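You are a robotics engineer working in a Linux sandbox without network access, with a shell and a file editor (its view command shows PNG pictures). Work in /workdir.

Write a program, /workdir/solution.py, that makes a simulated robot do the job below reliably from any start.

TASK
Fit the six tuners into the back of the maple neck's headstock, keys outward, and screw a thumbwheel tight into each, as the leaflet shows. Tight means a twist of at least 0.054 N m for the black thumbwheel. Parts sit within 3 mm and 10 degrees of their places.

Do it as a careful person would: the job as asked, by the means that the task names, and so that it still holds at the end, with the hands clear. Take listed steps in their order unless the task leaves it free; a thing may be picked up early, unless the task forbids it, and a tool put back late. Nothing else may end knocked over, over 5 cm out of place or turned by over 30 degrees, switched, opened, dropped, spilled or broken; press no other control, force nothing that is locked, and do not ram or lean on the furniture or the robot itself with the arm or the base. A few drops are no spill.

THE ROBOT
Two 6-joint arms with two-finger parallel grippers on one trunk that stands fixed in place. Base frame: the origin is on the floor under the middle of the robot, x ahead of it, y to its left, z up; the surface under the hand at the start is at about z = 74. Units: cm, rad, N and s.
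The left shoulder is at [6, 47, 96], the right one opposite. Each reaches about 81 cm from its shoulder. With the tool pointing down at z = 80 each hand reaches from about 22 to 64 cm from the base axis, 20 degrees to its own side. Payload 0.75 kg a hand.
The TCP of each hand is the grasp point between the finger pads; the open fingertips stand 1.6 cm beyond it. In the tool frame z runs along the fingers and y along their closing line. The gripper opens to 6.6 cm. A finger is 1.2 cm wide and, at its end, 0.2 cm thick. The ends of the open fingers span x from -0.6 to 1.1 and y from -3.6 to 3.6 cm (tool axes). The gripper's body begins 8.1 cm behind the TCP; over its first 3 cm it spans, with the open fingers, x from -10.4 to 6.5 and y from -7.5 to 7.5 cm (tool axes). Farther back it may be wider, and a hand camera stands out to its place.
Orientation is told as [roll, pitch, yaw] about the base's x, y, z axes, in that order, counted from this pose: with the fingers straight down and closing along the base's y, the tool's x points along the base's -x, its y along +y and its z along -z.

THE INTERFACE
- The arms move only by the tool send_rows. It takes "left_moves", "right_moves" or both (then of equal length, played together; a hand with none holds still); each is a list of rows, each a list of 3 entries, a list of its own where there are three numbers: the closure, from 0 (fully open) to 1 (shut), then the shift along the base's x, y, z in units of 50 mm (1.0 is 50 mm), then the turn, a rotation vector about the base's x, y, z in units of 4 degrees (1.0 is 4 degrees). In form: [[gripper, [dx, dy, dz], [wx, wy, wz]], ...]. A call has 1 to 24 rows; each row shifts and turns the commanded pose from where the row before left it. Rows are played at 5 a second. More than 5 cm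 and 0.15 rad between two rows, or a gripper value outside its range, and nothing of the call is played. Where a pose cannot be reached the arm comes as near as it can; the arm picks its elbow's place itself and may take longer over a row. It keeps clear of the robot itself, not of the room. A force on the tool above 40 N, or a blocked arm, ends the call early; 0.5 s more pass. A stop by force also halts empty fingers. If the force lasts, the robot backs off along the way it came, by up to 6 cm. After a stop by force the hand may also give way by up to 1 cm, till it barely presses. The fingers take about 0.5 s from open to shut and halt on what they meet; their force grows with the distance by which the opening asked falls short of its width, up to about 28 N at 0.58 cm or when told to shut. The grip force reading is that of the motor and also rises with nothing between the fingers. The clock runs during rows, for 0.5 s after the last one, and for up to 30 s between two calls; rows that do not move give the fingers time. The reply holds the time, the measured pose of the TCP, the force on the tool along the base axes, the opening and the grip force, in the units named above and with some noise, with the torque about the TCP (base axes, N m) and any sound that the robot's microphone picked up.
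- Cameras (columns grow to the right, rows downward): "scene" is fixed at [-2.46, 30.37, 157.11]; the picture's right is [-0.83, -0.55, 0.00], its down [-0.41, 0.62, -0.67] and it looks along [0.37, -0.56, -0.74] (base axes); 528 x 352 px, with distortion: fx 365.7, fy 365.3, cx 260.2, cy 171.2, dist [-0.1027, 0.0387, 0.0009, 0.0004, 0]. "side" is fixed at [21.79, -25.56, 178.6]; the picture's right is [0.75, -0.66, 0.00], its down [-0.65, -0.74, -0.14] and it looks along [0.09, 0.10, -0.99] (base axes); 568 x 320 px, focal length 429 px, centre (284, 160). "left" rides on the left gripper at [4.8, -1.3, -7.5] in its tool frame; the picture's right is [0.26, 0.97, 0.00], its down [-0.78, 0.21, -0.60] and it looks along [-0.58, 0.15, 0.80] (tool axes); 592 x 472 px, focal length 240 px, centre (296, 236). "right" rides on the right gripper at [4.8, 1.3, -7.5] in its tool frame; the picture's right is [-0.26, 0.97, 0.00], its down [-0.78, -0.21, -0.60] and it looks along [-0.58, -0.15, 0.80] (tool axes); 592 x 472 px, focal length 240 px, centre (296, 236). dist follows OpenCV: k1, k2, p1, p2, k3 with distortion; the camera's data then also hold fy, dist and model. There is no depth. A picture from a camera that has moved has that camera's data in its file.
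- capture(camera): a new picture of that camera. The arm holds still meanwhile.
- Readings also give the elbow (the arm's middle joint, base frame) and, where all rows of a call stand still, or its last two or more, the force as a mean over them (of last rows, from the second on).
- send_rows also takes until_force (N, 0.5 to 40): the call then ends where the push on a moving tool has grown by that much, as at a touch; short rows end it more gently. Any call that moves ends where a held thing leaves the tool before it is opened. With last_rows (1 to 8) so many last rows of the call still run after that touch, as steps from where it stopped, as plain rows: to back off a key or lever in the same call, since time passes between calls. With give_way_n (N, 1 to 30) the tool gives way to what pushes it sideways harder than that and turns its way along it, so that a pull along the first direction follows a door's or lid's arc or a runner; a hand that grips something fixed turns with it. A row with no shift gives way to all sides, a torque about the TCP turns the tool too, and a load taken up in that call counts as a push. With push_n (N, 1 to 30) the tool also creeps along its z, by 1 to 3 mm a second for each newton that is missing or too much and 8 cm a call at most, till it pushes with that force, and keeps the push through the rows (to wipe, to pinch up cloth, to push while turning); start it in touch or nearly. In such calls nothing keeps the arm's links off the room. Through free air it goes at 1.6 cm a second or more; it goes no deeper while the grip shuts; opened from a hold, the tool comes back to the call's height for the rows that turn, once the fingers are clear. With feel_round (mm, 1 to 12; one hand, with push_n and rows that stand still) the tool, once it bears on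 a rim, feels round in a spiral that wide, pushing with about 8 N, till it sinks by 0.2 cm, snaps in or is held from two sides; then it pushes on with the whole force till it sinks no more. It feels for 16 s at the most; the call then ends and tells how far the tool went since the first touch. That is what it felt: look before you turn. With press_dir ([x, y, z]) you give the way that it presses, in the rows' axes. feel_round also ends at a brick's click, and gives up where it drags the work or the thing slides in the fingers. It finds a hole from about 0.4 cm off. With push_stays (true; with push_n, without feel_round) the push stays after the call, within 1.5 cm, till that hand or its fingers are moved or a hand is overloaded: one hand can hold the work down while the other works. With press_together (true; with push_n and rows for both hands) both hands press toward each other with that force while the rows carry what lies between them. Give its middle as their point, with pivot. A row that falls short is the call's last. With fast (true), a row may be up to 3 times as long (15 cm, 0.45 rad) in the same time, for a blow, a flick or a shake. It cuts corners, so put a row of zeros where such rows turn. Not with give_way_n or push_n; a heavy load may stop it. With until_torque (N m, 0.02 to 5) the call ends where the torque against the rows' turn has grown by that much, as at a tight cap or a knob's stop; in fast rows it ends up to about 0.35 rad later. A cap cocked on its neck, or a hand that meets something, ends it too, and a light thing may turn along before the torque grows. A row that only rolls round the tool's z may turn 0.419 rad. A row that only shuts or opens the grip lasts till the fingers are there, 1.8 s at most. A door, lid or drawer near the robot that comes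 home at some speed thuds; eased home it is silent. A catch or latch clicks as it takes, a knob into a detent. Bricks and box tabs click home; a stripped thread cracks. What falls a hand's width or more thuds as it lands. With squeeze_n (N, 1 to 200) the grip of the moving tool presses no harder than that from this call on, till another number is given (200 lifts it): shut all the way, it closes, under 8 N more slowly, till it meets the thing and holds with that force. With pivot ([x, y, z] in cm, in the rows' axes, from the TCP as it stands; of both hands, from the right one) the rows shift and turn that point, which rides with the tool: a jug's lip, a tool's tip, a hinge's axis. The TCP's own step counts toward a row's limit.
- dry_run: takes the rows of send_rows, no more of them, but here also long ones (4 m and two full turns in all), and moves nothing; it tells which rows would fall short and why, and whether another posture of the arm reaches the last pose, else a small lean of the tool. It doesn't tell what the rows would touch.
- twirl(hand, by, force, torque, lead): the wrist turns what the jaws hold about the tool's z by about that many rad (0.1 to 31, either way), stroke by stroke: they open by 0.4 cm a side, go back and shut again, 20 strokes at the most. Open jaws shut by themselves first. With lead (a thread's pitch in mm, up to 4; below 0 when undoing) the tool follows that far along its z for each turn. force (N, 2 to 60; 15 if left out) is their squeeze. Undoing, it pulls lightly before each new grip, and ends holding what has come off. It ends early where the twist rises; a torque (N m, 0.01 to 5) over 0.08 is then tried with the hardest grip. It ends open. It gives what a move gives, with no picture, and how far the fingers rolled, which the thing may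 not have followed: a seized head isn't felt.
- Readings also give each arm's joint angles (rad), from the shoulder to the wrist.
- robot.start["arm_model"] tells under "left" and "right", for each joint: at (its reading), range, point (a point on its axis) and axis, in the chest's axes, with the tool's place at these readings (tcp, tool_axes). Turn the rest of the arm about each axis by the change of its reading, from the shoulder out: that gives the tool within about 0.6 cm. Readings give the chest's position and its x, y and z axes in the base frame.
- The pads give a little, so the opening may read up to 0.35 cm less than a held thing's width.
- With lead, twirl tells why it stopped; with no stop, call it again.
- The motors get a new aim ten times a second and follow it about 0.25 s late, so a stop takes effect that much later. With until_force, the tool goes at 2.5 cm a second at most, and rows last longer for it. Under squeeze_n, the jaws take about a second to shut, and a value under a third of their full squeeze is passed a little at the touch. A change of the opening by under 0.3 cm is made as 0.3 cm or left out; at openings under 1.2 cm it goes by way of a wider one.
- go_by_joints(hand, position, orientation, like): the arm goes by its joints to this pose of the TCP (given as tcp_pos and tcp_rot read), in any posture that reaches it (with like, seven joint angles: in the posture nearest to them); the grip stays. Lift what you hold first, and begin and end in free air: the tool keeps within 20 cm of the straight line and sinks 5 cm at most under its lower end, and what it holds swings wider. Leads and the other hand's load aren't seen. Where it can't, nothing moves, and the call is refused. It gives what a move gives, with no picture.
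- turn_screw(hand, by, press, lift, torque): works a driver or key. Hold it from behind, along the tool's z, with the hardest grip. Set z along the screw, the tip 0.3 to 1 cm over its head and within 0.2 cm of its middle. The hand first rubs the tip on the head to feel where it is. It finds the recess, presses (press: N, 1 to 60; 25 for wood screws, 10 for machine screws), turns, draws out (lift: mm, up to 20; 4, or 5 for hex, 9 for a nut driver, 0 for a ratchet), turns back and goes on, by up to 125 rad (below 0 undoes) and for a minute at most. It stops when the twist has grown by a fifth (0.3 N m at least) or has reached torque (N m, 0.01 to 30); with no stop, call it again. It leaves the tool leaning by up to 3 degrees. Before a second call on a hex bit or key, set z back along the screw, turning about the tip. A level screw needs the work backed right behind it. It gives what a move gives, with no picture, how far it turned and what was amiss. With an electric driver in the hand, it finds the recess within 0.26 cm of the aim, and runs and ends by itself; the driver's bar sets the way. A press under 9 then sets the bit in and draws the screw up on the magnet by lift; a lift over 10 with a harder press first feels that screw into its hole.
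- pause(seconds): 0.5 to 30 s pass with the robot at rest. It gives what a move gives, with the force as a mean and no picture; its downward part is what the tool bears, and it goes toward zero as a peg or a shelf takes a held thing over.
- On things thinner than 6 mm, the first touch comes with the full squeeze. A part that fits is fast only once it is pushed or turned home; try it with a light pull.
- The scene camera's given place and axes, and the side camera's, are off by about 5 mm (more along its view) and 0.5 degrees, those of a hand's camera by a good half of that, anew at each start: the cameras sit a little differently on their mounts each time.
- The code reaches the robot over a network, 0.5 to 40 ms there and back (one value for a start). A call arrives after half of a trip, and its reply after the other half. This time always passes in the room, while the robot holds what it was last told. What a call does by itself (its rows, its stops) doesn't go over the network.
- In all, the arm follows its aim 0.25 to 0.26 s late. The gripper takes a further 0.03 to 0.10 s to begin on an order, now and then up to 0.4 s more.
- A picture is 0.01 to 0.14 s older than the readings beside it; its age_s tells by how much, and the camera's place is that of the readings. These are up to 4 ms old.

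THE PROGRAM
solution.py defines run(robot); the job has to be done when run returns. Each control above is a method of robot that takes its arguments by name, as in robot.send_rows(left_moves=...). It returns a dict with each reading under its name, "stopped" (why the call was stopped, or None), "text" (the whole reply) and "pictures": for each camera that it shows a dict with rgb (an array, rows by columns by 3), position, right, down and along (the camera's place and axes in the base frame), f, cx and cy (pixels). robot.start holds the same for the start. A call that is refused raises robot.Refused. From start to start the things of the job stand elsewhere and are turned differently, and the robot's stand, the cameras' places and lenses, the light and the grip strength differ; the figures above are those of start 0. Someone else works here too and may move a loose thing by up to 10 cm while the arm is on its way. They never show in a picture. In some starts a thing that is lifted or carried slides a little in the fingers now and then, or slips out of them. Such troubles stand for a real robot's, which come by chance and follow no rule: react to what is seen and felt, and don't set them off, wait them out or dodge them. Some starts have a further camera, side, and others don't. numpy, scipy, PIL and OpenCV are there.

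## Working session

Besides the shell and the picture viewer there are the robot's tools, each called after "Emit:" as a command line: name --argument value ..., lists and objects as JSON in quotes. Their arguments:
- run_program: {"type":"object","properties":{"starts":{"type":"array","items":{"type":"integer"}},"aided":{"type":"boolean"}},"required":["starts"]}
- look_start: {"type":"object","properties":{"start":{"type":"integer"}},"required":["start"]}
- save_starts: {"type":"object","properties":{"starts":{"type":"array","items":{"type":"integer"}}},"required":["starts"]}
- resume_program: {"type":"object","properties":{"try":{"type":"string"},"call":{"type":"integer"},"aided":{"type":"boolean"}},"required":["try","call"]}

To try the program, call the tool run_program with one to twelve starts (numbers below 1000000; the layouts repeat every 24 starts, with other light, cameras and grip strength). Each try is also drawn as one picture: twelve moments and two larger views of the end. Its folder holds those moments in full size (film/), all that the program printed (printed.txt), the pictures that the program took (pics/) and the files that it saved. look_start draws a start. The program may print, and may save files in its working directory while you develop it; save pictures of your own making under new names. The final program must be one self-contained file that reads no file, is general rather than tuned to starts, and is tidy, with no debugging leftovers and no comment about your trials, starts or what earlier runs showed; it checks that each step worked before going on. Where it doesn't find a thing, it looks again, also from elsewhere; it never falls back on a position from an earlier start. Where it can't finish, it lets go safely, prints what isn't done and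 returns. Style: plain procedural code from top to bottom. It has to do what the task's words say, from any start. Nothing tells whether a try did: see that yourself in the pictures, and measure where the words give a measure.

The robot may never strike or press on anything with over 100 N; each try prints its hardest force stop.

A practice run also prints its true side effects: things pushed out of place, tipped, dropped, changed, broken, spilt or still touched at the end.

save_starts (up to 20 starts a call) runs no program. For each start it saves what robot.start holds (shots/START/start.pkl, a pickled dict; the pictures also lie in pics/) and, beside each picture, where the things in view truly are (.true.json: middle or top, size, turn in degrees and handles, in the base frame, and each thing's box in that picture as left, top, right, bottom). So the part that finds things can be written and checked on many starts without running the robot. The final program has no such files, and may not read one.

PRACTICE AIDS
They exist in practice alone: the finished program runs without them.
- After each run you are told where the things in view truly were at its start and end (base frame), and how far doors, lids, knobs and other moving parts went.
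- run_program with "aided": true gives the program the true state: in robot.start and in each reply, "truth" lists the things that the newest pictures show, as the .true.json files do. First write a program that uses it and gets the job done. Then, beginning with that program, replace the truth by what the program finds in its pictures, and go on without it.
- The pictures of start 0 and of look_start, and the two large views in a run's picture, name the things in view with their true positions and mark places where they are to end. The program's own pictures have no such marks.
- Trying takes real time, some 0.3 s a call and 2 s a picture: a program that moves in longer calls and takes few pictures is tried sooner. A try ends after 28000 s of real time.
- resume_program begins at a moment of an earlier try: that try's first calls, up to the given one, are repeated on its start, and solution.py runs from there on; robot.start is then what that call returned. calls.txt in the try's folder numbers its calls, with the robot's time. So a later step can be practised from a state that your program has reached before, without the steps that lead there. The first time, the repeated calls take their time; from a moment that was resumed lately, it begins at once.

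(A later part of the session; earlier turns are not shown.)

```bash
cd /workdir && wc runs/053_start290/out.txt && cut -c1-220 runs/053_start290/out.txt | head -150
```

```text
  174  3106 18340 runs/053_start290/out.txt
[20 25s c1] find_headstock: [64.66 -4.85 78.6 ] yaw 0.0 d[0. 0. 0.] err[ -7.82   8.67 -16.28  26.1    0.26  25.61]
[44 53s c18] survey: [[48.4, -26.8, 75.6], [51.4, -0.6, 77.2]]
     t*[54.84 -5.64 77.08] y-80 t1 s0.75 |true[-0.31 -0.11  0.08] y-80 t0
     t*[53.91 -0.24 77.09] y-80 t1 s0.71 |true[-0.37 -0.11  0.09] y-80 t0
     t[37.75 -0.05 75.35] y97 t90 s0.70 |true[-0.33 -0.2   0.13] y97 t90
     b*[49.55 -1.   77.09] y-80 t1 s0.74 |true[-0.35 -0.06  0.09] y-80 t0
     b*[48.62  4.39 77.12] y-81 t1 s0.71 |true[-0.43 -0.06  0.09] y-80 t0
     b[ 45.84 -15.28  75.49] y167 t90 s0.67 |true[-0.34 -0.09 -0.01] y164 t90
     w[ 54.79 -39.92  74.86] y-2 t1 s0.85 |true[-0.39 -0.18 -0.06] y-78 t0
     w[ 39.83 -37.21  74.86] y1 t1 s0.81 |true[-0.43 -0.19 -0.06] y108 t0
     w[ 42.02 -11.41  74.79] y1 t1 s0.81 |true[-0.32 -0.19  0.01] y92 t0
     w[ 57.54 -12.83  74.72] y-0 t0 s0.80 |true[-0.34 -0.17  0.08] y64 t0
     w[ 54.92 -20.22  74.76] y1 t2 s0.75 |true[-0.42 -0.18  0.04] y-138 t0
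     w[ 56.26 -28.02  74.79] y-1 t1 s0.72 |true[-0.46 -0.18  0.01] y-82 t0
MARK 000000 turns[0 0 0 0 0 0] 44
[50 81s c2] inspect: t*[54.87 -5.63 77.08] y-81 t2 s0.81 |true[-0.34 -0.11  0.09] y-80 t0 n=12
[62 100s c0] take: True w2.38 h45 l64 s0 open2.44 t[54.82 -5.64 79.98] y-80 t2 s0.00 |true[-0.39 -0.11  0.08] y-80 t0
[63 100s c0] check_hold: True open2.44 at[ 1.02 -0.28  0.29] hold[-0.34  0.03  1.04] z[-0.51  0.73 -0.46] t[54.83 -5.66 80.1 ] y-80 t2 s0.00 |true[-0.4  -0.09 -0.04] y-80 t0
[67 106s c0] check_hold: True open2.44 at[ 1.06 -0.32  0.24] hold[-0.37  0.01  1.06] z[-0.52  0.74 -0.42] t[67.25 -0.96 81.57] y-90 t3 s0.00 |true[-0.37 -0.03  0.1 ] y-90 t2
[67 106s c0] carry: t*[67.36 -0.84 78.6 ] y-90 t0 s0.00 hole2 h35 l62 s1
[74 125s c0] press_down: t[67.24 -1.03 78.59] y-90 t5 s0.00 |true[-0.23 -0.19  0.29] y-99 t10
[74 125s c0] insert: True off[-0.12 -0.19 -0.01] t[67.24 -1.03 78.59] y-90 t5 s0.00 |true[-0.23 -0.19  0.29] y-99 t10
[84 142s c2] review: 2 head[64.66 -4.85] true[] n=12 None
[84 142s c7] next_step: MARK 000000 turns[0 0 0 0 0 0]
[91 156s c0] press_down: [67.01 -1.42 80.71] f[7.0, 2.2, -3.0]
[92 158s c0] press_home: t*[67.18 -0.99 79.54] y-100 t5 s0.50 |true[-0.12  0.   -0.42] y-99 t10 h40 l62 s0
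[98 168s c2] review: 2 head[64.66 -4.85] true[array([64.3, -5. ])] n=12 None
[98 168s c2] next_step: MARK 000000 turns[0 0 0 0 0 0]
[98 168s c0] plan_twist: NONE
[98 168s c0] twist_home: t*[67.39 -0.89 78.65] y-101 t7 s0.55 |true[-0.45 -0.04  0.17] y-99 t10 h78 l48 s-0
[104 177s c2] review: 2 head[64.66 -4.85] true[] n=12 None
[104 177s c2] next_step: MARK 000000 turns[0 0 0 0 0 0]
[104 177s c0] plan_twist: NONE
[104 177s c0] twist_home: t*[67.51 -0.55 78.72] y-104 t6 s0.51 |true[-0.56 -0.3   0.15] y-99 t10 h-5 l48 s0
[110 186s c2] review: 2 head[64.66 -4.85] true[array([64.3, -5. ])] n=12 None
[110 186s c2] next_step: MARK 000000 turns[0 0 0 0 0 0]
[110 186s c0] plan_twist: NONE
[110 186s c0] twist_home: t*[67.61 -0.64 78.6 ] y-101 t7 s0.51 |true[-0.67 -0.28  0.22] y-99 t10 h79 l48 s-0
[116 195s c2] review: 2 head[64.66 -4.85] true[] n=12 None
[116 195s c3] next_step: MARK 000000 turns[0 0 0 0 0 0]
[122 209s c0] press_down: [67.49 -1.06 80.76] f[0.2, -0.4, -0.6]
[123 211s c0] press_home: t*[67.55 -0.69 78.62] y-101 t7 s0.50 |true[-0.61 -0.15  0.11] y-99 t8 h40 l63 s0
[129 220s c2] review: 2 head[64.66 -4.85] true[array([64.3, -5. ])] n=11 t*[67.58 -0.9  78.57] y-97 t3 s0.55 |true[-0.59 -0.05  0.25] y-99 t8
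[129 220s c2] next_step: MARK 001000 turns[0 0 0 0 0 0]
[135 231s c2] inspect: t*[53.93 -0.26 77.09] y-80 t1 s0.77 |true[-0.38 -0.1   0.09] y-80 t0 n=11
[151 254s c0] take: True w2.38 h40 l51 s0 open2.44 t[53.94 -0.35 80.32] y-80 t1 s0.00 |true[-0.3  -0.11  0.15] y-81 t0
[152 254s c0] check_hold: True open2.44 at[ 1.23 -0.31  0.29] hold[-0.52  0.34  1.14] z[-0.39  0.67 -0.63] t[53.97 -0.4  80.41] y-80 t1 s0.00 |true[-0.33 -0.05  0.08] y-81 t0
[154 257s c0] check_hold: True open2.44 at[ 1.24 -0.31  0.28] hold[-0.52  0.34  1.15] z[-0.38  0.69 -0.62] t[66.98 -5.02 81.33] y-89 t2 s0.00 |true[-0.31 -0.09  0.01] y-91 t1
[154 257s c0] carry: t*[67.36 -4.84 78.6 ] y-90 t0 s0.00 hole1 h30 l50 s1
[162 284s c0] press_down: t[67.08 -5.01 78.15] y-89 t4 s0.00 |true[-0.15 -0.04  0.53] y-93 t4
[162 284s c0] insert: False off[-0.29 -0.17 -0.45] t[67.08 -5.01 78.15] y-89 t4 s0.00 |true[-0.15 -0.04  0.53] y-93 t4
[164 286s c0] check_hold: True open2.46 at[ 0.8  -0.28  0.02] hold[-0.47  0.27  0.65] z[-0.39  0.7  -0.6 ] t[67.09 -5.08 82.09] y-89 t3 s0.00 |true[-0.16 -0.06  0.03] y-93 t4
[164 286s c0] carry: t*[67.36 -4.84 78.6 ] y-90 t0 s0.00 hole1 h30 l56 s1
[174 307s c0] press_down: t[67.21 -4.9  78.64] y-90 t3 s0.00 |true[-0.19 -0.21  0.38] y-97 t8
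[174 307s c0] insert: True off[-0.15 -0.06  0.04] t[67.21 -4.9  78.64] y-90 t3 s0.00 |true[-0.19 -0.21  0.38] y-97 t8
[183 320s c2] review: 1 head[64.9  -4.95] true[array([64.3, -5. ])] n=10 t*[67.35 -4.84 78.57] y-89 t1 s0.66 |true[-0.3  -0.08  0.02] y-90 t0
[183 320s c6] next_step: MARK 011000 turns[0 0 0 0 0 0]
[189 334s c2] inspect: t[37.81 -0.05 75.34] y93 t90 s0.82 |true[-0.38 -0.2   0.13] y97 t90 n=10
[202 355s c0] take: True w0.68 h116 l1 s0 open0.59 t[37.89 -0.04 76.7 ] y95 t90 s0.00 |true[-0.46 -0.1   0.09] y94 t90
[203 355s c0] check_hold: True open0.59 at[-3.1   0.48 -0.29] hold[-0.85  2.99  0.48] z[-0.98 -0.18  0.  ] t[37.89 -0.   76.7 ] y95 t90 s0.00 |true[-0.46 -0.15  0.08] y94 t90
[206 363s c0] check_hold: True open0.59 at[-3.1   0.48 -0.28] hold[-0.85  3.    0.48] z[-0.98 -0.18  0.  ] t[ 49.09 -40.68  76.92] y10 t90 s0.00 |true[-0.51 -0.08 -0.07] y10 t90
[206 363s c0] carry: t[ 48.84 -40.51  75.4 ] y9 t90 s0.00 h-2 l1 s-0
[211 370s c0] lay_down: t[ 49.01 -40.43  75.48] y10 t90 s1.00 |true[-0.44 -0.11 -0.02] y10 t90
[211 370s c5] next_step: MARK 011000 turns[0 0 0 0 0 0]
[217 383s c1] inspect: t[ 49.04 -40.4   75.49] y5 t91 s0.81 |true[-0.47 -0.15 -0.01] y10 t90 n=10
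[226 400s c0] take: True w1.85 h107 l46 flip s-8 open1.74 t[ 49.26 -40.47  76.91] y8 t90 s0.00 |true[-0.49 -0.09 -0.01] y13 t90
[227 400s c0] check_hold: True open1.74 at[ 0.37 -0.01  0.83] hold[ 0.31 -0.01  0.86] z[-0.69 -0.01 -0.72] t[ 49.24 -40.46  76.9 ] y16 t89 s0.00 |true[-0.47 -0.09  0.  ] y13 t90
[230 409s c0] check_hold: True open1.74 at[ 0.36 -0.02  0.83] hold[ 0.31 -0.02  0.85] z[-0.69 -0.01 -0.73] t[54.94 -5.61 80.37] y-81 t1 s0.00 |true[-0.41 -0.13  0.02] y-81 t1
[230 409s c0] carry: t*[54.87 -5.63 77.08] y-81 t0 s0.00 h100 l44 s0
[237 435s c0] press_down: t[54.69 -5.9  77.09] y-82 t2 s0.00 |true[-0.38 -0.12  0.06] y-81 t0
[237 435s c0] insert: True off[-0.17 -0.26  0.02] t[54.69 -5.9  77.09] y-82 t2 s0.00 |true[-0.38 -0.12  0.06] y-81 t0
[246 449s c2] inspect: t*[54.67 -5.91 77.07] y-82 t2 s0.79 |true[-0.35 -0.11  0.09] y-81 t0 n=10
[246 449s c8] next_step: MARK 011000 turns[0 0 0 0 0 0]
[252 458s c2] inspect: t*[54.7  -5.92 77.03] y-81 t2 s0.75 |true[-0.39 -0.11  0.11] y-81 t0 n=10
[261 473s c0] take: True w2.38 h38 l42 s0 open2.44 t[54.68 -5.88 80.17] y-82 t2 s0.00 |true[-0.37 -0.13  0.19] y-82 t0
[262 473s c0] check_hold: True open2.44 at[ 1.13 -0.3   0.41] hold[-0.53  0.38  1.06] z[-0.33  0.57 -0.75] t[54.72 -5.9  80.32] y-82 t1 s0.00 |true[-0.41 -0.11  0.06] y-82 t0
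[264 476s c0] check_hold: True open2.44 at[ 1.15 -0.31  0.36] hold[-0.55  0.37  1.06] z[-0.34  0.59 -0.73] t[67.47 -9.15 81.61] y-90 t3 s0.00 |true[-0.39 -0.12  0.06] y-92 t2
[264 476s c0] carry: t*[67.6  -8.95 78.6 ] y-90 t0 s0.00 hole0 h30 l41 s1
!! 274 press_down 498.3 ['the right tool went since the first touch: [0.09, -0.02, -0.24]', 'stopped in row 10 (right hand): the force on the tool passed its limit at 40 N (the readings are from after the stop); the comm
[275 499s c0] press_down: t[67.43 -8.79 78.51] y-89 t4 s0.00 |true[-0.51 -0.54  0.49] y-100 t10
[275 499s c0] insert: True off[-0.17  0.16 -0.09] t[67.43 -8.79 78.51] y-89 t4 s0.00 |true[-0.51 -0.54  0.49] y-100 t10
[284 511s c3] review: 0 head[64.6  -4.97] true[array([64.2, -5.1])] n=10 None
[284 511s c5] next_step: MARK 011000 turns[0 0 0 0 0 0]
[288 523s c0] press_down: [67.25 -9.14 80.54] f[8.4, 5.5, 0.1]
[289 524s c0] press_home: t*[67.26 -9.   78.72] y-100 t7 s0.67 |true[-0.4   0.    0.16] y-97 t9 h30 l48 s0
[295 533s c2] review: 0 head[64.6  -4.97] true[array([64.2, -5.1])] n=9 t*[67.12 -9.01 78.67] y-93 t3 s0.53 |true[-0.15 -0.13  0.4 ] y-97 t9
[295 533s c2] next_step: MARK 111000 turns[0 0 0 0 0 0]
[301 546s c2] inspect: b*[49.5  -1.12 77.1 ] y-83 t1 s0.84 |true[-0.41 -0.1   0.09] y-82 t0 n=9
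[316 569s c0] take: True w5.15 h75 l51 s0 open5.18 b[49.59 -1.15 80.18] y-83 t1 s0.00 |true[-0.4  -0.08  0.12] y-83 t0
[317 569s c0] check_hold: True open5.18 at[ 0.88 -1.65  0.2 ] hold[-1.04 -1.35  0.81] z[-0.7   0.3  -0.65] b[49.62 -1.12 80.31] y-83 t1 s0.00 |true[-0.44 -0.11  0.01] y-83 t0
[319 573s c0] check_hold: True open5.18 at[ 0.9  -1.65  0.2 ] hold[-1.04 -1.34  0.83] z[-0.71  0.31 -0.64] b[61.9  -1.11 81.61] y-90 t1 s0.00 |true[-0.34  0.02 -0.02] y-90 t2
[319 573s c0] carry: b*[61.89 -0.97 78.6 ] y-90 t0 s0.00 hole5 h67 l49 s0
[325 599s c0] press_down: b[61.8  -0.97 78.49] y-85 t4 s0.00 |true[-0.34 -0.03  0.15] y-87 t6
[325 599s c0] insert: True off[-0.09  0.   -0.11] b[61.8  -0.97 78.49] y-85 t4 s0.00 |true[-0.34 -0.03  0.15] y-87 t6
[334 613s c2] review: 5 head[64.6  -4.97] true[array([64.2, -5.1])] n=8 b*[61.81 -0.96 78.59] y-89 t1 s0.82 |true[-0.36 -0.12  0.02] y-88 t0
[334 613s c7] next_step: MARK 111001 turns[0 0 0 0 0 0]
[340 623s c2] inspect: b*[48.68  4.3  77.12] y-83 t1 s0.87 |true[-0.39 -0.    0.08] y-82 t0 n=8
[348 637s c0] take: True w2.24 h7 l50 s-1 open2.24 b[48.55  4.38 80.23] y-83 t1 s0.00 |true[-0.35 -0.08  0.06] y-82 t0
[349 637s c0] check_hold: True open2.24 at[ 0.67 -0.2   0.58] hold[-0.21 -0.01  0.88] z[ 0.01  0.77 -0.64] b[48.55  4.37 80.23] y-82 t0 s0.00 |true[-0.36 -0.05  0.06] y-82 t0
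[351 641s c0] check_hold: True open2.24 at[ 0.67 -0.21  0.58] hold[-0.21 -0.01  0.88] z[ 0.01  0.77 -0.64] b[61.68 -4.98 81.62] y-90 t1 s0.00 |true[-0.33 -0.11  0.07] y-90 t1
[351 641s c0] carry: b*[61.9  -4.97 78.6 ] y-90 t0 s0.00 hole4 h-1 l50 s-0
[362 672s c0] press_down: b[61.78 -4.99 78.48] y-90 t3 s0.00 |true[-0.46 -0.02  0.27] y-90 t1
[362 672s c0] insert: True off[-0.12 -0.02 -0.12] b[61.78 -4.99 78.48] y-90 t3 s0.00 |true[-0.46 -0.02  0.27] y-90 t1
[371 685s c2] review: 4 head[64.6  -4.97] true[] n=7 b*[61.77 -4.96 78.61] y-91 t1 s0.83 |true[-0.33 -0.06 -0.01] y-90 t0
[371 685s c6] next_step: MARK 111011 turns[0 0 0 0 0 0]
[377 698s c2] inspect: b[ 45.92 -15.3   75.42] y162 t90 s0.78 |true[-0.43 -0.07  0.05] y164 t90 n=7
[388 718s c0] take: True w4.8 h62 l36 flip s9 open4.73 b[ 46.04 -15.26  76.63] y162 t90 s0.00 |true[-0.44 -0.11  0.03] y163 t90
[389 718s c0] check_hold: True open4.73 at[ 0.86 -1.51 -0.02] hold[-0.49 -1.51  0.7 ] z[-0.82 -0.01 -0.57] b[ 45.99 -15.34  76.64] y164 t90 s0.00 |true[-0.39 -0.03  0.04] y164 t90
[393 730s c0] check_hold: True open4.73 at[ 0.88 -1.5   0.01] hold[-0.5  -1.51  0.72] z[-0.81 -0.   -0.59] b[61.96 -9.06 81.82] y-90 t1 s0.00 |true[-0.4  -0.05 -0.03] y-91 t0
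[393 730s c0] carry: b*[61.9  -8.97 78.6 ] y-90 t0 s0.00 hole3 h90 l55 s0
!! 405 press_down 756.8 ['the right tool went since the first touch: [0.38, 0.16, 0.07]', 'stopped in row 10 (right hand): the force on the tool passed its limit at 40 N (the readings are from after the stop); the comman
[406 758s c0] press_down: b[62.16 -8.81 78.62] y-89 t1 s0.00 |true[-0.41 -0.06  0.08] y-89 t2
[406 758s c0] insert: True off[0.26 0.16 0.02] b[62.16 -8.81 78.62] y-89 t1 s0.00 |true[-0.41 -0.06  0.08] y-89 t2
[415 771s c1] review: 3 head[64.82 -4.87] true[array([64.3, -5.1])] n=6 b*[62.1  -8.84 78.63] y-90 t1 s0.85 |true[-0.36 -0.16 -0.03] y-89 t0
[415 771s c6] next_step: MARK 111111 turns[0 0 0 0 0 0]
[421 786s c1] inspect: w[ 39.85 -37.24  74.82] y-2 t1 s0.91 |true[-0.45 -0.16 -0.02] y108 t0 n=6
[428 798s c0] take: True w1.8 h127 l59 s-1 open1.76 w[ 40.28 -37.25  76.34] y-53 t2 s0.00 |true[-0.48 -0.15 -0.04] y105 t1
[429 798s c0] check_hold: True open1.76 at[0.1  0.02 0.43] hold[0.3  0.02 0.33] z[-0.83  0.01 -0.55] w[ 40.25 -37.25  76.32] y-53 t2 s0.00 |true[-0.45 -0.15 -0.02] y105 t1
[432 807s c0] check_hold: True open1.76 at[0.09 0.02 0.43] hold[0.3  0.01 0.32] z[-0.81  0.01 -0.58] w[67.65 -0.85 81.34] y-150 t2 s0.00 |true[-0.35 -0.15  0.16] y8 t3
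[435 814s c0] check_hold: True open1.76 at[ 0.33 -0.    0.56] hold[ 0.26 -0.01  0.6 ] z[-0.81  0.   -0.59] w[ 47.06 -40.05  75.84] y-165 t49 s0.00 |true[-0.36 -0.05 -0.14] y-22 t53
[435 814s c0] carry: w[ 47.1  -39.93  74.66] y-165 t49 s0.00 h12 l5 s-0
[440 820s c0] lay_down: w[ 47.18 -39.9   74.77] y-165 t49 s1.00 |true[-0.58 -0.2  -0.07] y-11 t47
[440 820s c3] next_step: MARK 111111 turns[0 0 0 0 0 0]
[446 833s c0] inspect: None n=5
[482 874s c7] survey: [[51.6, -0.9, 77.2], [48.6, -26.9, 75.6]]
     w[ 56.23 -28.07  74.87] y1 t2 s0.91 |true[-0.43 -0.13 -0.07] y-82 t0
     w[ 54.85 -20.28  74.84] y1 t0 s0.89 |true[-0.35 -0.12 -0.04] y-138 t0
     w[ 42.1  -11.46  74.85] y-1 t2 s0.87 |true[-0.4  -0.14 -0.05] y92 t0
     w[ 54.78 -39.98  74.89] y1 t0 s0.82 |true[-0.38 -0.12 -0.09] y-78 t0
     w[ 57.55 -12.81  74.77] y-0 t1 s0.78 |true[-0.35 -0.19  0.03] y64 t0
[482 874s c9] next_step: MARK 111111 turns[0 0 0 0 0 0]
[488 891s c2] inspect: w[ 42.11 -11.4   74.72] y2 t1 s0.95 |true[-0.41 -0.2   0.08] y92 t0 n=5
[498 907s c0] take: True w1.8 h-27 l60 s1 open1.76 w[ 42.12 -11.15  76.03] y152 t2 s0.00 |true[-0.42 -0.05  0.07] y94 t2
[499 907s c0] check_hold: True open1.76 at[0.3  0.   0.48] hold[0.21 0.01 0.53] z[-0.8 -0.  -0.6] w[ 42.17 -11.18  76.03] y152 t6 s0.00 |true[-0.47 -0.02  0.07] y94 t2
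[502 914s c0] check_hold: True open1.76 at[ 0.36 -0.    0.5 ] hold[0.2  0.   0.58] z[-0.82 -0.   -0.57] w[ 45.77 -14.44  76.06] y-135 t51 s0.00 |true[-0.37 -0.16  0.14] y154 t55
[502 914s c0] carry: w[ 45.66 -14.53  74.66] y-135 t51 s0.00 h51 l4 s0
[507 921s c0] lay_down: w[ 45.83 -14.37  74.63] y-135 t51 s1.00 |true[-0.53 -0.13  0.07] y158 t48
[507 921s c4] next_step: MARK 111111 turns[0 0 0 0 0 0]
[513 932s c1] inspect: w[ 45.72 -14.35  74.57] y-125 t44 s0.86 |true[-0.42 -0.15  0.13] y158 t48 n=5
[520 946s c0] take: True w1.8 h57 l16 s1 open1.79 w[ 45.63 -14.34  75.93] y-124 t44 s0.00 |true[-0.43 -0.06  0.17] y159 t47
[521 946s c0] check_hold: True open1.79 at[0.26 0.   0.35] hold[0.14 0.   0.42] z[-0.82  0.   -0.57] w[ 45.69 -14.26  75.97] y-124 t39 s0.00 |true[-0.49 -0.14  0.13] y159 t47
[523 951s c0] check_hold: True open1.79 at[0.26 0.01 0.36] hold[0.14 0.   0.42] z[-0.81  0.   -0.58] w[ 45.83 -14.39  76.14] y-135 t48 s0.00 |true[-0.43 -0.11  0.16] y147 t57
[523 951s c0] carry: w[ 45.66 -14.53  74.66] y-135 t49 s0.00 h43 l6 s-0
[528 958s c0] lay_down: w[ 45.86 -14.45  74.66] y-135 t48 s1.00 |true[-0.56 -0.25  0.04] y150 t48
[528 958s c4] next_step: MARK 111111 turns[0 0 0 0 0 0]
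[534 969s c1] inspect: w[ 46.22 -14.16  74.64] y39 t55 s0.68 |true[-0.92 -0.54  0.06] y150 t48 n=5
[542 983s c0] take: True w1.8 h-50 l9 s-9 open1.76 w[ 46.06 -14.01  76.05] y55 t55 s0.00 |true[-0.86 -0.49  0.05] y159 t47
[543 983s c0] check_hold: True open1.76 at[-0.3   0.01  0.45] hold[ 0.2  -0.01  0.51] z[-0.82  0.   -0.58] w[ 46.13 -13.92  76.11] y55 t55 s0.00 |true[-0.93 -0.58 -0.01] y159 t47
[546 992s c0] check_hold: True open1.76 at[-0.34  0.01  0.43] hold[ 0.16 -0.01  0.53] z[-0.82 -0.   -0.58] w[ 46.06 -14.54  76.25] y-61 t50 s0.00 |true[-0.76  0.54 -0.05] y55 t51
[546 992s c0] carry: w[ 45.93 -14.56  74.66] y-60 t49 s0.00 h118 l5 flip s0
```

```bash
cd /workdir && cat src/g_look.py && cat src/h_work.py
```

```text
# ---------------------------------------------------------------- looking about

def find_headstock(arm):
    """Search the bench for the headstock, and calibrate the arm on it. None if it isn't seen."""
    for x, y in [(x, y) for y in (-8, -22, 4, -36) for x in (52, 63, 42)]:
        view = look_at(arm, np.array([x, y, FACE_Z]), 20)
        if arm.mount is arm.given_mount:
            calibrate_mount(arm, [view])
            place_view(arm, view)
        sighting = camera_over_headstock(view)
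        if sighting is None:
            continue
        middle = np.r_[(view.position - view.axes @ sighting[1].T @ sighting[0])[:2], FACE_Z]
        views = [view] + [look_at(arm, middle, distance, swing, lean) for swing, lean, distance in CALIBRATION_VIEWS]
        sightings = [(view, sighting) for view, sighting in zip(views, map(camera_over_headstock, views)) if sighting]
        if len(sightings) > 3:
            return calibrate(arm, sightings)
    return None


def survey(arm, bench):
    """Look over the mat for the blocks and the loose parts; from the second time on, also from other sides."""
    swing, columns = (0, 25, -25)[bench.surveys % 3], (4, -10, -25)[bench.surveys == 0:]
    bench.surveys += 1
    views = [look_at(arm, np.r_[bench.head.point[:2] + [x, y], TABLE_Z], 27, swing, 8)
             for k, y in enumerate((14, 4, -6, -17, -29, -42)) for x in columns[::(-1) ** k]]
    bench.blocks, bench.loose = find_blocks(views, bench.head), []
    note_parts(views, bench)


def look_round(arm, target):
    """Close views of a place from three sides, the nearest side first."""
    order = 1 if (arm.point - target) @ about_z(np.radians(bearing(arm, target)))[:, 1] + arm.q[3] < 0 else -1
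    return [look_at(arm, target, distance, swing, lean) for swing, lean, distance in CLOSE_VIEWS[::order]]


def inspect(arm, bench, part):
    """Look closely at a loose part and its neighbours. Returns it as now seen, or None if it is gone."""
    spot = middle_of(part)
    views, kinds = look_round(arm, spot), ["wheel"] if part.kind == "wheel" else ["treble", "bass"]
    seen = identify(views, spot, guesses_on(level_under(bench, spot, 0.2), kinds))
    others = [other for other in bench.loose if other is not part]
    for other in others:
        if sum(sees(view, middle_of(other)[None])[0] for view in views) > 1:
            again = fit_part(other, views)
            if belief(again) > 0.75:
                other.point, other.rot = again.point, again.rot
    if belief(seen) < 0.66:
        bench.loose = others
        return None
    seen = fit_part(seen, views)
    bench.loose = [other for other in others if not overlap(other, seen)] + [seen]
    note_parts(views, bench)
    return seen


def track_neck(bench, views):
    """Follow the neck, which may slide along its cradle, by its holes or by the tuners in it."""
    seats = [tuner_seat(bench, hole) for hole in range(6) if bench.tuners[hole]]

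    def refit(slide, some):
        return [fit_part(new_part(seat.kind, seat.point + slide * bench.head.rot[:, 1], seat.rot, True), views)
                for seat in some]

    if seats:
        slide = 0
        if np.median([tuner.score for tuner in refit(0, seats)]) < 0.5:
            slide = max(np.arange(-2, 2.1, 0.4), key=lambda slide: sum(tuner.score for tuner in refit(slide, seats)))
        shifts = [tuner.point - seat.point for tuner, seat in zip(refit(slide, seats), seats) if tuner.score > 0.45]
    else:
        shifts = [view.position - bench.head.rot @ sighting[0] - bench.head.point
                  for view, sighting in zip(views, map(camera_over_headstock, views)) if sighting]
    shift = np.median(shifts, axis=0) * [1, 1, 0] if shifts else np.zeros(3)
    if np.linalg.norm(shift) > 0.12:
        for thing in [bench.head] + fitted_parts(bench):
            thing.point = thing.point + shift


def is_seated(seat, tuner):
    off, askew = tuner.point - seat.point, np.degrees(turn_vector(tuner.rot @ seat.rot.T))
    return (tuner.score > 0.42 and np.linalg.norm(off[:2]) < 0.45 and -0.35 < off[2] < 0.2
            and np.linalg.norm(askew[:2]) < 6 and abs(askew[2]) < 9)


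def twist_from(seat, tuner):
    return turn_vector(tuner.rot @ seat.rot.T)[2]


def tuner_astray(seat, views, may_lie):
    """The best fit of a tuner that hangs in a seat's hole, turned any way, or lies over it."""
    guesses = guesses_on(FACE_Z, [seat.kind])
    hung = identify(views, middle_of(seat), [guess for guess in guesses if guess.sunk], 0.25)
    other = identify(views, middle_of(seat), guesses) if may_lie else hung
    return other if other.score > hung.score + 0.08 else hung


def is_empty(seat, views):
    """Whether a view shows the whole rim of a seat's hole."""
    circles = [circle_through(on_level(view, rim, FACE_Z)) for view in views for rim in hole_rims(view)]
    return any(np.linalg.norm(circle - [*seat.point[:2], HOLE_RADII[0]]) < 0.35 for circle in circles)


def looks_black(wheel, views):
    """Whether a thumbwheel's top is dark in most views, as a bare chrome dome is not."""
    top = wheel.point + cone((0.65, 0.8), (0.3, 0.8))
    return np.median([np.percentile(sample(view.rgb, project(view, top)).max(1), 80)
                      / np.percentile(view.rgb[:360].max(2), 75) for view in views]) < 0.55


def wheel_on(tuner, views):
    """The thumbwheel that stands in a tuner, or None."""
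    guesses = [new_part("wheel", tuner.point + height * UP, np.eye(3), True) for height in (1.4, 1.7, 2.0)]
    wheel = max((fit_part(guess, views, (0.15, 0.15, 0.3, 0.05, 0.05, 0.05)) for guess in guesses), key=belief)
    off = wheel.point - tuner.point
    in_place = np.linalg.norm(off[:2]) < 0.25 and 1.1 < off[2] < 2.05
    return wheel if in_place and wheel.score > 0.45 and looks_black(wheel, views) else None


def review(arm, bench, hole):
    """Look closely at a hole of the headstock, and note what is in it and what lies about."""
    views = look_round(arm, bench.head.point + bench.head.rot @ POST_HOLES[hole] * 0.7 + UP)
    track_neck(bench, views)
    seat = tuner_seat(bench, hole)
    tuner = fit_part(seat, views)
    wheel = wheel_on(tuner, views) if bench.tuners[hole] or any(bench.entered) else None
    if not is_seated(seat, tuner) or tuner.score < 0.6:
        other = tuner_astray(seat, views, wheel is None)
        if other.score > tuner.score and (wheel is None or abs(twist_from(seat, other)) > 0.2):
            tuner, wheel = other, None
    empty = wheel is None and is_empty(seat, views)
    seated = wheel is not None or (not empty and is_seated(seat, tuner))
    bench.tuners[hole], bench.wheels[hole] = tuner if seated else None, wheel
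    if wheel is None:
        bench.turns[hole] = 0
    bench.loose = [part for part in bench.loose if not overlap(part, seat)]
    neighbours = [part for part in fitted_parts(bench) if np.linalg.norm((part.point - tuner.point)[:2]) < 2.5]
    if not seated and not empty and not neighbours:
        bench.loose.append(tuner)
    note_parts(views, bench)


# ---------------------------------------------------------------- handling parts

def held_part(arm):
    rot = arm.rot @ arm.held.rot.T
    return new_part(arm.held.kind, arm.point - rot @ arm.held.point, rot)


def check_hold(arm, view):
    """Look how the part really sits between the fingers. False if it isn't there."""
    if abs(arm.opening - arm.held.width) > 0.35:
        return False
    part, fits = held_part(arm), []
    slips = [(x, z, pivot) for x in (-0.4, 0, 0.4) for z in (0, 0.4) for pivot in (-0.3, 0, 0.3)]
    for x, z, pivot in [(0, 0, 0)] + slips:
        swing = turn(pivot * arm.rot[:, 1])
        point = arm.point + arm.rot @ [x, 0, z] + swing @ (part.point - arm.point)
        guess = new_part(part.kind, point, swing @ part.rot)
        fits.append(fit_part(guess, [view], (0.25, 0.08, 0.25, 0.05, 0.15, 0.08), arm.rot))
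        fits[-1].score -= 0.4 * np.linalg.norm([x, z, pivot])
        if fits[0].score > 0.75:
            break
    best = max(fits, key=lambda fit: fit.score)
    if best.score > 0.4:
        # One picture tells little about depth, so a small shift along the line of sight is left out.
        sight = unit(view.point - view.position)
        shift = sight * np.clip((hand_at(best, arm.held)[0] - view.point) @ sight, -0.3, 0.3)
        arm.held.point, arm.held.rot = (view.point + shift - best.point) @ best.rot, best.rot.T @ view.rot
    return True


def still_there(part, view):
    return fit_part(part, [view], (0.1, 0.1, 0.1, 0.05, 0.05, 0.05)).score > 0.3


def take(arm, bench, part, pose, hold):
    """Pick up a part, standing in a pose, with a grip. False if that didn't work."""
    point, rot = hand_at(pose, hold)
    if not travel(arm, point + 3 * UP, rot, hold.width + TAKE_GAP) or not still_there(pose, snap(arm)):
        return False
    if not (move_to(arm, point + 1.2 * UP, rot, 0.1, 0.4) and move_to(arm, point, rot)):
        rise(arm, 2)
        return False
    grip(arm, 0, squeeze_n=SQUEEZE[part.kind])
    if abs(arm.opening - hold.width) > 0.3:
        grip(arm, hold.width + TAKE_GAP)
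        rise(arm, 2)
        return False
    slip = (arm.point - point) @ rot * [1, 0, 1]
    arm.held = SimpleNamespace(kind=part.kind, point=hold.point + hold.rot @ slip, rot=hold.rot, width=hold.width)
    height = 3.3 if part.sunk and part.kind != "wheel" else 1.5
    rise(arm, height)
    if arm.point[2] < point[2] + height - 1 and abs(arm.opening - hold.width) < 0.35:
        let_go(arm)
        return False
    bench.loose = [other for other in bench.loose if other is not part]
    if part.sunk and part.kind != "wheel" and part.rot[2, 2] > 0.995 and abs(part.point[2] - BLOCKS[0][1]) < 0.25:
        bench.berths.append(new_part(part.kind, part.point, about_z(turn_vector(part.rot)[2]), sunk=True))
    return True


def let_go(arm):
    relax(arm)
    grip(arm, arm.held.width + RELEASE_GAP)
    arm.held = None
    rise(arm, 2)


def heights_over(target):
    """The heights at which a part pauses on its way down: a tuner's post enters first, then its bushing."""
    return (3.3, 2.95, 1.25) if target.sunk and target.kind != "wheel" else (1.4, 0.85)


def free_place(arm, bench):
    """The held part as it is, on a free patch of the mat."""
    part = held_part(arm)
    lowest = min((np.vstack(PIECES[part.kind]) @ part.rot[2]).min(),
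                 arm.point[2] - part.point[2] + (HAND_POINTS @ arm.rot[2]).min() - 0.2)
    places = [new_part(part.kind, spot - lowest * UP, about_z(yaw) @ part.rot)
              for spot in free_spots(bench, obstacles(bench)) for yaw in np.radians(np.arange(0, 360, 30))]
    return max(places, key=lambda place: min(room(arm, *hand_at(place, arm.held)), 3))


def berths_for(bench, kind):
    return [berth for berth in bench.berths if berth.kind == kind]


def carry(arm, bench, goals, target):
    """Bring the held part over a target, or over another if it has shifted too much in the fingers.

    Returns the pose that it is over, or None if the part is lost.
    """
    prisms = obstacles(bench)

    def cost():
        return min(hold_costs(arm, prisms, [target], [arm.held], RELEASE_GAP)[0, 0], 99)

    bearable = 1.5 * min(cost(), 40) + 5
    for _ in range(4):
        view, planned = snap(arm), hand_at(target, arm.held)[1]
        if not check_hold(arm, view):
            return None
        if not target.sunk and angle_between(hand_at(target, arm.held)[1], planned) < 0.2:
            target.rot = planned @ arm.held.rot.T
        if cost() > bearable:
            choices = (choose(arm, bench, arm.held.kind, prisms, [arm.held], np.zeros(1), some)
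                       for some in (goals, berths_for(bench, arm.held.kind)) if some)
            target = next((choice[1] for choice in choices if choice), None) or free_place(arm, bench)
            bearable = 1.5 * cost() + 5
        point, rot = hand_at(target, arm.held)
        point = point + heights_over(target)[0] * UP
        if np.linalg.norm(point - arm.point) < 1 and angle_between(rot, arm.rot) < 0.15:
            break
        travel(arm, point, rot)
    if target.kind == "wheel" and target.sunk:
        tuner = fit_part(bench.tuners[target.hole], [view], (0.2, 0.2, 0.05, 0.01, 0.01, 0.03))
        if tuner.score > 0.45:
            target.point = np.r_[tuner.point[:2], target.point[2]]
    return target


def pressing_way(arm):
    """Down and a little inward, since the soft arm yields outward."""
    return unit(about_z(np.radians(bearing(arm, arm.point))) @ [-PRESS_SLANT, 0, -1])


def press_down(arm, rows, **options):
    play(arm, [arm.aim] * rows, press_dir=pressing_way(arm).tolist(), **options)
    relax(arm)


def insert(arm, seat, aim):
    """Lower the held part into its seat; a tuner feels for the hole. False if it hasn't so much as entered."""
    point, rot = hand_at(seat, arm.held)
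    point, heights = point + about_z(np.radians(bearing(arm, point))) @ [*aim, 0], heights_over(seat)
    if not move_to(arm, point + heights[1] * UP, rot, 0.06, 0.2):
        return False
    if seat.kind == "wheel":
        glide(arm, point - 0.5 * UP, rot)
        return np.linalg.norm((arm.point - point)[:2]) < 0.5 and -0.4 < (arm.point - point)[2] < 0.17
    move_to(arm, point + heights[2] * UP, rot, 0.08, 0.25)
    for twist in (0, 0, 0.07, -0.07):
        off = arm.point - point
        if not 0.2 < off[2] < 2 or np.linalg.norm(off[:2]) > 0.8 or abs(arm.opening - arm.held.width) > 0.2:
            break
        if twist and off[2] < 0.6:
            glide(arm, *hand_at(new_part(seat.kind, seat.point - 0.4 * UP, about_z(twist) @ seat.rot), arm.held))
        else:
            press_down(arm, 10, push_n=3, feel_round=2.5)
    off = arm.point - point
    return np.linalg.norm(off[:2]) < 0.7 and -0.4 < off[2] < 1.5


def lay_down(arm, bench, place):
    point, rot = hand_at(place, arm.held)
    if np.linalg.norm(point - arm.point) > 3:
        travel(arm, point + 1.4 * UP, rot)
    if move_to(arm, point + 0.6 * UP, rot, 0.3, 0.3):
        glide(arm, point - 0.2 * UP, rot, 0.3)
    part = held_part(arm)
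    part.score = 1
    bench.loose.append(part)
    let_go(arm)


def pick_part(arm, bench, goals):
    """The loose part to take toward one of the goals: one on the headstock, or else the easiest."""
    options = []
    for part in bench.loose:
        in_berth = part.sunk and goals[0].hole is None
        plan = part.kind == goals[0].kind and not in_berth and plan_take(arm, bench, part, goals)
        if plan:
            options.append((plan[3] + 20 * (part.point[2] < FACE_Z - 0.3) + 100 * max(0.72 - belief(part), 0), part))
    return min(options, key=lambda option: option[0])[1] if options else None


def next_move(arm, bench, hole):
    """The part to take for a hole, or None, and the goals to take it toward.

    A tuner that can't get to its hole from where it lies goes by way of a hole in its block.
    """
    if bench.tuners[hole]:
        choices = [wheel_seats(bench, hole)]
    else:
        seats = [tuner_seat(bench, other) for other in ORDER if other // 3 == hole // 3 and not bench.tuners[other]]
        choices = [seats[:1], berths_for(bench, seats[0].kind), seats[1:]]
    for goals in filter(None, choices):
        part = pick_part(arm, bench, goals)
        if part:
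            return part, goals
    return max((part for part in bench.loose if part.kind == choices[0][0].kind), key=belief, default=None), choices[0]


def put_in(arm, bench, goals, target):
    """Set the held part in at a target, or lay it down there, and see what has come of it."""
    for aim in AIMS:
        over = carry(arm, bench, goals, target)
        if over is None:
            arm.held = None
            survey(arm, bench)
            break
        target = over
        if not target.sunk:
            return lay_down(arm, bench, target)
        if insert(arm, target, aim):
            let_go(arm)
            break
        rise(arm, max(target.point[2] + heights_over(target)[0] - held_part(arm).point[2], 0.5))
    else:
        lay_down(arm, bench, free_place(arm, bench))
    if target.hole is not None:
        review(arm, bench, target.hole)
    elif over:
        bench.berths = [berth for berth in bench.berths if berth is not target]
        inspect(arm, bench, target)


def push_clear(arm, bench, part):
    push = plan_push(arm, bench, part)
    if push:
        start, way, rot = push
        ready = travel(arm, start + 3 * UP, rot, 0) and move_to(arm, start, rot, 0.15, 0.2)
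        if ready and glide(arm, start + way, rot, 0.3):
            part.point = part.point + 0.85 * way
        rise(arm, 3)


def bring(arm, bench, hole):
    """Take the next part for a hole one step on its way."""
    known, goals = next_move(arm, bench, hole)
    part = known and inspect(arm, bench, known)
    if part is None:
        if known is None or belief(known) > 0.75:
            survey(arm, bench)
    elif goals[0].hole is not None and is_seated(goals[0], part):
        review(arm, bench, goals[0].hole)
    elif part.kind == known.kind:
        plan = plan_take(arm, bench, part, goals)
        if plan and take(arm, bench, part, *plan[:2]):
            put_in(arm, bench, goals, plan[2])
        elif not part.sunk and (not plan or bench.setbacks % 4 == 3):
            push_clear(arm, bench, part)


def press_home(arm, bench, tuner):
    """Press on a tuner's dome with the lower edge of the shut fingertips."""
    rots = np.array([leaning(heading, lean) for heading in range(-30, 91, 10) for lean in range(0, 66, 5)])
    points = tuner.point + tuner.rot @ [0, 0, 1.4] - rots @ (np.array([FINGER[0, 2], 0, FINGER[0, 0]]) - PINCH)
    best = pose_costs(arm, obstacles(bench, tuner), points, rots, np.zeros(len(rots))).argmin()
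    point, rot = points[best], rots[best]
    if travel(arm, point + 2 * UP, rot, 0) and move_to(arm, point + 0.4 * UP, rot, 0.15, 0.2):
        press_down(arm, 15, push_n=4)
    rise(arm, 2)


def twist_home(arm, bench, tuner, seat):
    """Push a tuner round in its hole, toward where its pin drops in."""
    push = plan_twist(arm, bench, tuner, seat)
    if push:
        points, rot = push
        if travel(arm, points[0] + 2 * UP, rot, 0) and all(move_to(arm, point, rot, 0.1, 0.2) for point in points):
            glide(arm, points[-3], rot)
        rise(arm, 2)


def clear_hole(arm, bench, hole, part):
    """Deal with a part that hangs askew in a hole or lies over it: take it anew, help it home, or push it off."""
    seat = tuner_seat(bench, hole)
    hangs = part.kind == seat.kind and part.rot[2, 2] > 0.9
    plan = part.kind == seat.kind and plan_take(arm, bench, part, [seat])
    if plan and not (hangs and (bench.setbacks % 3 != 1 or plan[1].width == CORNER_WIDTH)):
        if take(arm, bench, part, *plan[:2]):
            return put_in(arm, bench, [seat], plan[2])
    elif hangs and abs(twist_from(seat, part)) > (0.2 if bench.setbacks % 2 else 0.08):
        twist_home(arm, bench, part, seat)
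    elif hangs:
        press_home(arm, bench, part)
    else:
        push_clear(arm, bench, part)
    review(arm, bench, hole)


# ---------------------------------------------------------------- screwing

def turning_pose(middle, hold, heading):
    return hand_at(new_part("wheel", middle, about_z(np.radians(heading + 180))), hold)


def plan_strokes(arm, bench, hole):
    """The grip that gives the longest stroke for the least lean, and the headings that the stroke runs through."""
    middle = tuner_seat(bench, hole).point + WHEEL_HOME * UP
    headings = bearing(arm, middle) + np.arange(90, -91, -5)
    poses = [new_part("wheel", middle, about_z(np.radians(heading + 180))) for heading in headings]
    holds = [hold for hold in GRIPS["wheel"] if hold.rot[0, 0] > 0.3 and hold.width > 1]
    costs = hold_costs(arm, obstacles(bench, bench.tuners[hole], bench.wheels[hole]), poses, holds, STROKE_GAP)
    options = []
    for hold, column in zip(holds, costs.T):
        for first in range(len(headings)):
            for last in range(first + 2, min(first + 27, len(headings))):
                worth = (last - first) / (2 + hold.cost + column[first:last + 1].max()) / (1.3 - hold.rot[0, 2])
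                options.append((worth, hold, headings[first:last + 1]))
    worth, hold, headings = max(options, key=lambda option: option[0])
    return (hold, headings) if worth > 0 else None


def grip_wheel(arm, hold):
    """Grip a thumbwheel in its tuner. If that lifts them, press the tuner's pin back into its hole."""
    level = arm.point[2]
    grip(arm, 0, squeeze_n=SQUEEZE["wheel"])
    if abs(arm.opening - hold.width) < 0.15 and arm.point[2] > level + 0.1:
        glide(arm, arm.point + SEATING_PRESS * pressing_way(arm), step=1)
    return abs(arm.opening - hold.width) < 0.15 and arm.point[2] < level + 0.22


def stroke(arm, middle, hold, headings):
    """Turn a thumbwheel clockwise once through the headings, pressing a little, and swing back over it.

    Returns by how many turns the fingers went round with it, 0 if they didn't get hold of it.
    """
    point, rot = turning_pose(middle, hold, headings[0])
    if arm.doubt >= 1 or np.linalg.norm(point - arm.point) > 3:
        travel(arm, point + 1.2 * UP, rot, hold.width + STROKE_GAP)
    turned = 0
    if settle(arm, point + 1.2 * UP, rot, 0.25, 0.5) and move_to(arm, point, rot, 0.15, 0.22):
        if grip_wheel(arm, hold) and arm.point[2] > point[2] - 0.4:
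            before = arm.rot
            poses = [turning_pose(middle - STROKE_PRESS * UP, hold, heading) for heading in headings[1:]]
            if play(arm, led(arm, joint_path(arm, poses, arm.q[3]))) and abs(arm.opening - hold.width) < 0.15:
                turned = -turn_vector(arm.rot @ before.T)[2] / (2 * np.pi)
        if not turned:
            relax(arm)
        grip(arm, hold.width + STROKE_GAP * (1 if turned else 2))
    if turned:
        back = [(0.6, headings[-1])] + [(1.2, heading) for heading in np.r_[headings[:0:-2], headings[0]]]
        poses = [turning_pose(middle + lift * UP, hold, heading) for lift, heading in back]
        play(arm, led(arm, joint_path(arm, poses, arm.q[3])))
    else:
        rise(arm, 2)
    return turned


def tighten(arm, bench, hole):
    """Screw a thumbwheel to near its stop or, from there, on past it; and see that it has gone down."""
    if bench.turns[hole] == 0:
        bench.entered[hole] = bench.wheels[hole].point[2]
    plan = plan_strokes(arm, bench, hole)
    middle = np.r_[bench.tuners[hole].point[:2], FACE_Z + WHEEL_HOME + 0.1]
    goal = NEAR_STOP if bench.turns[hole] < NEAR_STOP else PAST_STOP
    while plan and bench.turns[hole] < goal:
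        turned = stroke(arm, middle, *plan)
        if turned < 0.01:
            break
        bench.turns[hole] += turned - STROKE_PLAY
    review(arm, bench, hole)
    down = max(bench.entered[hole] - 0.1, FACE_Z + WHEEL_HOME + 0.08)
    if bench.turns[hole] >= PAST_STOP and bench.wheels[hole].point[2] > down:
        bench.turns[hole] = 0


# ---------------------------------------------------------------- the job

def new_bench(head):
    """What is known of the work. Berths are the holes in the block that tuners have come out of."""
    return SimpleNamespace(head=head, blocks=[], loose=[], berths=[], tuners=[None] * 6, wheels=[None] * 6,
                           turns=[0] * 6, entered=[0] * 6, surveys=0, setbacks=0, luck=np.random.default_rng(0))


def open_holes(bench):
    """The holes that lack a tuner, then those that lack a tight thumbwheel, in the leaflet's order."""
    return ([hole for hole in ORDER if bench.tuners[hole] is None]
            + [hole for hole in ORDER if bench.turns[hole] < PAST_STOP])


def next_step(arm, bench):
    hole = open_holes(bench)[0]
    seat = tuner_seat(bench, hole)
    in_the_way = [part for part in bench.loose if overlap(part, seat) and part.point[2] > FACE_Z - 0.5]
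    if bench.wheels[hole]:
        tighten(arm, bench, hole)
    elif in_the_way and not bench.tuners[hole]:
        clear_hole(arm, bench, hole, in_the_way[0])
    else:
        bring(arm, bench, hole)
    if not open_holes(bench):
        for hole in ORDER:
            review(arm, bench, hole)


def work(arm, bench):
    """Go on step by step till all is done, or many steps in a row have brought nothing."""
    best = 0
    while open_holes(bench) and bench.setbacks < MOST_SETBACKS:
        next_step(arm, bench)
        progress = len(fitted_parts(bench)) + sum(bench.turns)
        bench.setbacks = 0 if progress > best else bench.setbacks + 1
        best = max(best, progress)


def report(bench):
    for hole in ORDER:
        place = f"{('far', 'near')[hole // 3]} side, hole {hole % 3 + 1} from the nut"
        if bench.tuners[hole] is None:
            print(f"Not done: no tuner in the {place}.")
        elif bench.turns[hole] < PAST_STOP:
            print(f"Not done: no tight thumbwheel in the {place}.")


def run(robot):
    arm = take_arm(robot)
    home = arm.point, arm.rot
    head = find_headstock(arm)
    if head is None:
        print("Not done: the headstock was not found.")
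    else:
        bench = new_bench(head)
        survey(arm, bench)
        work(arm, bench)
        report(bench)
    travel(arm, *home, FULL_OPENING)
```

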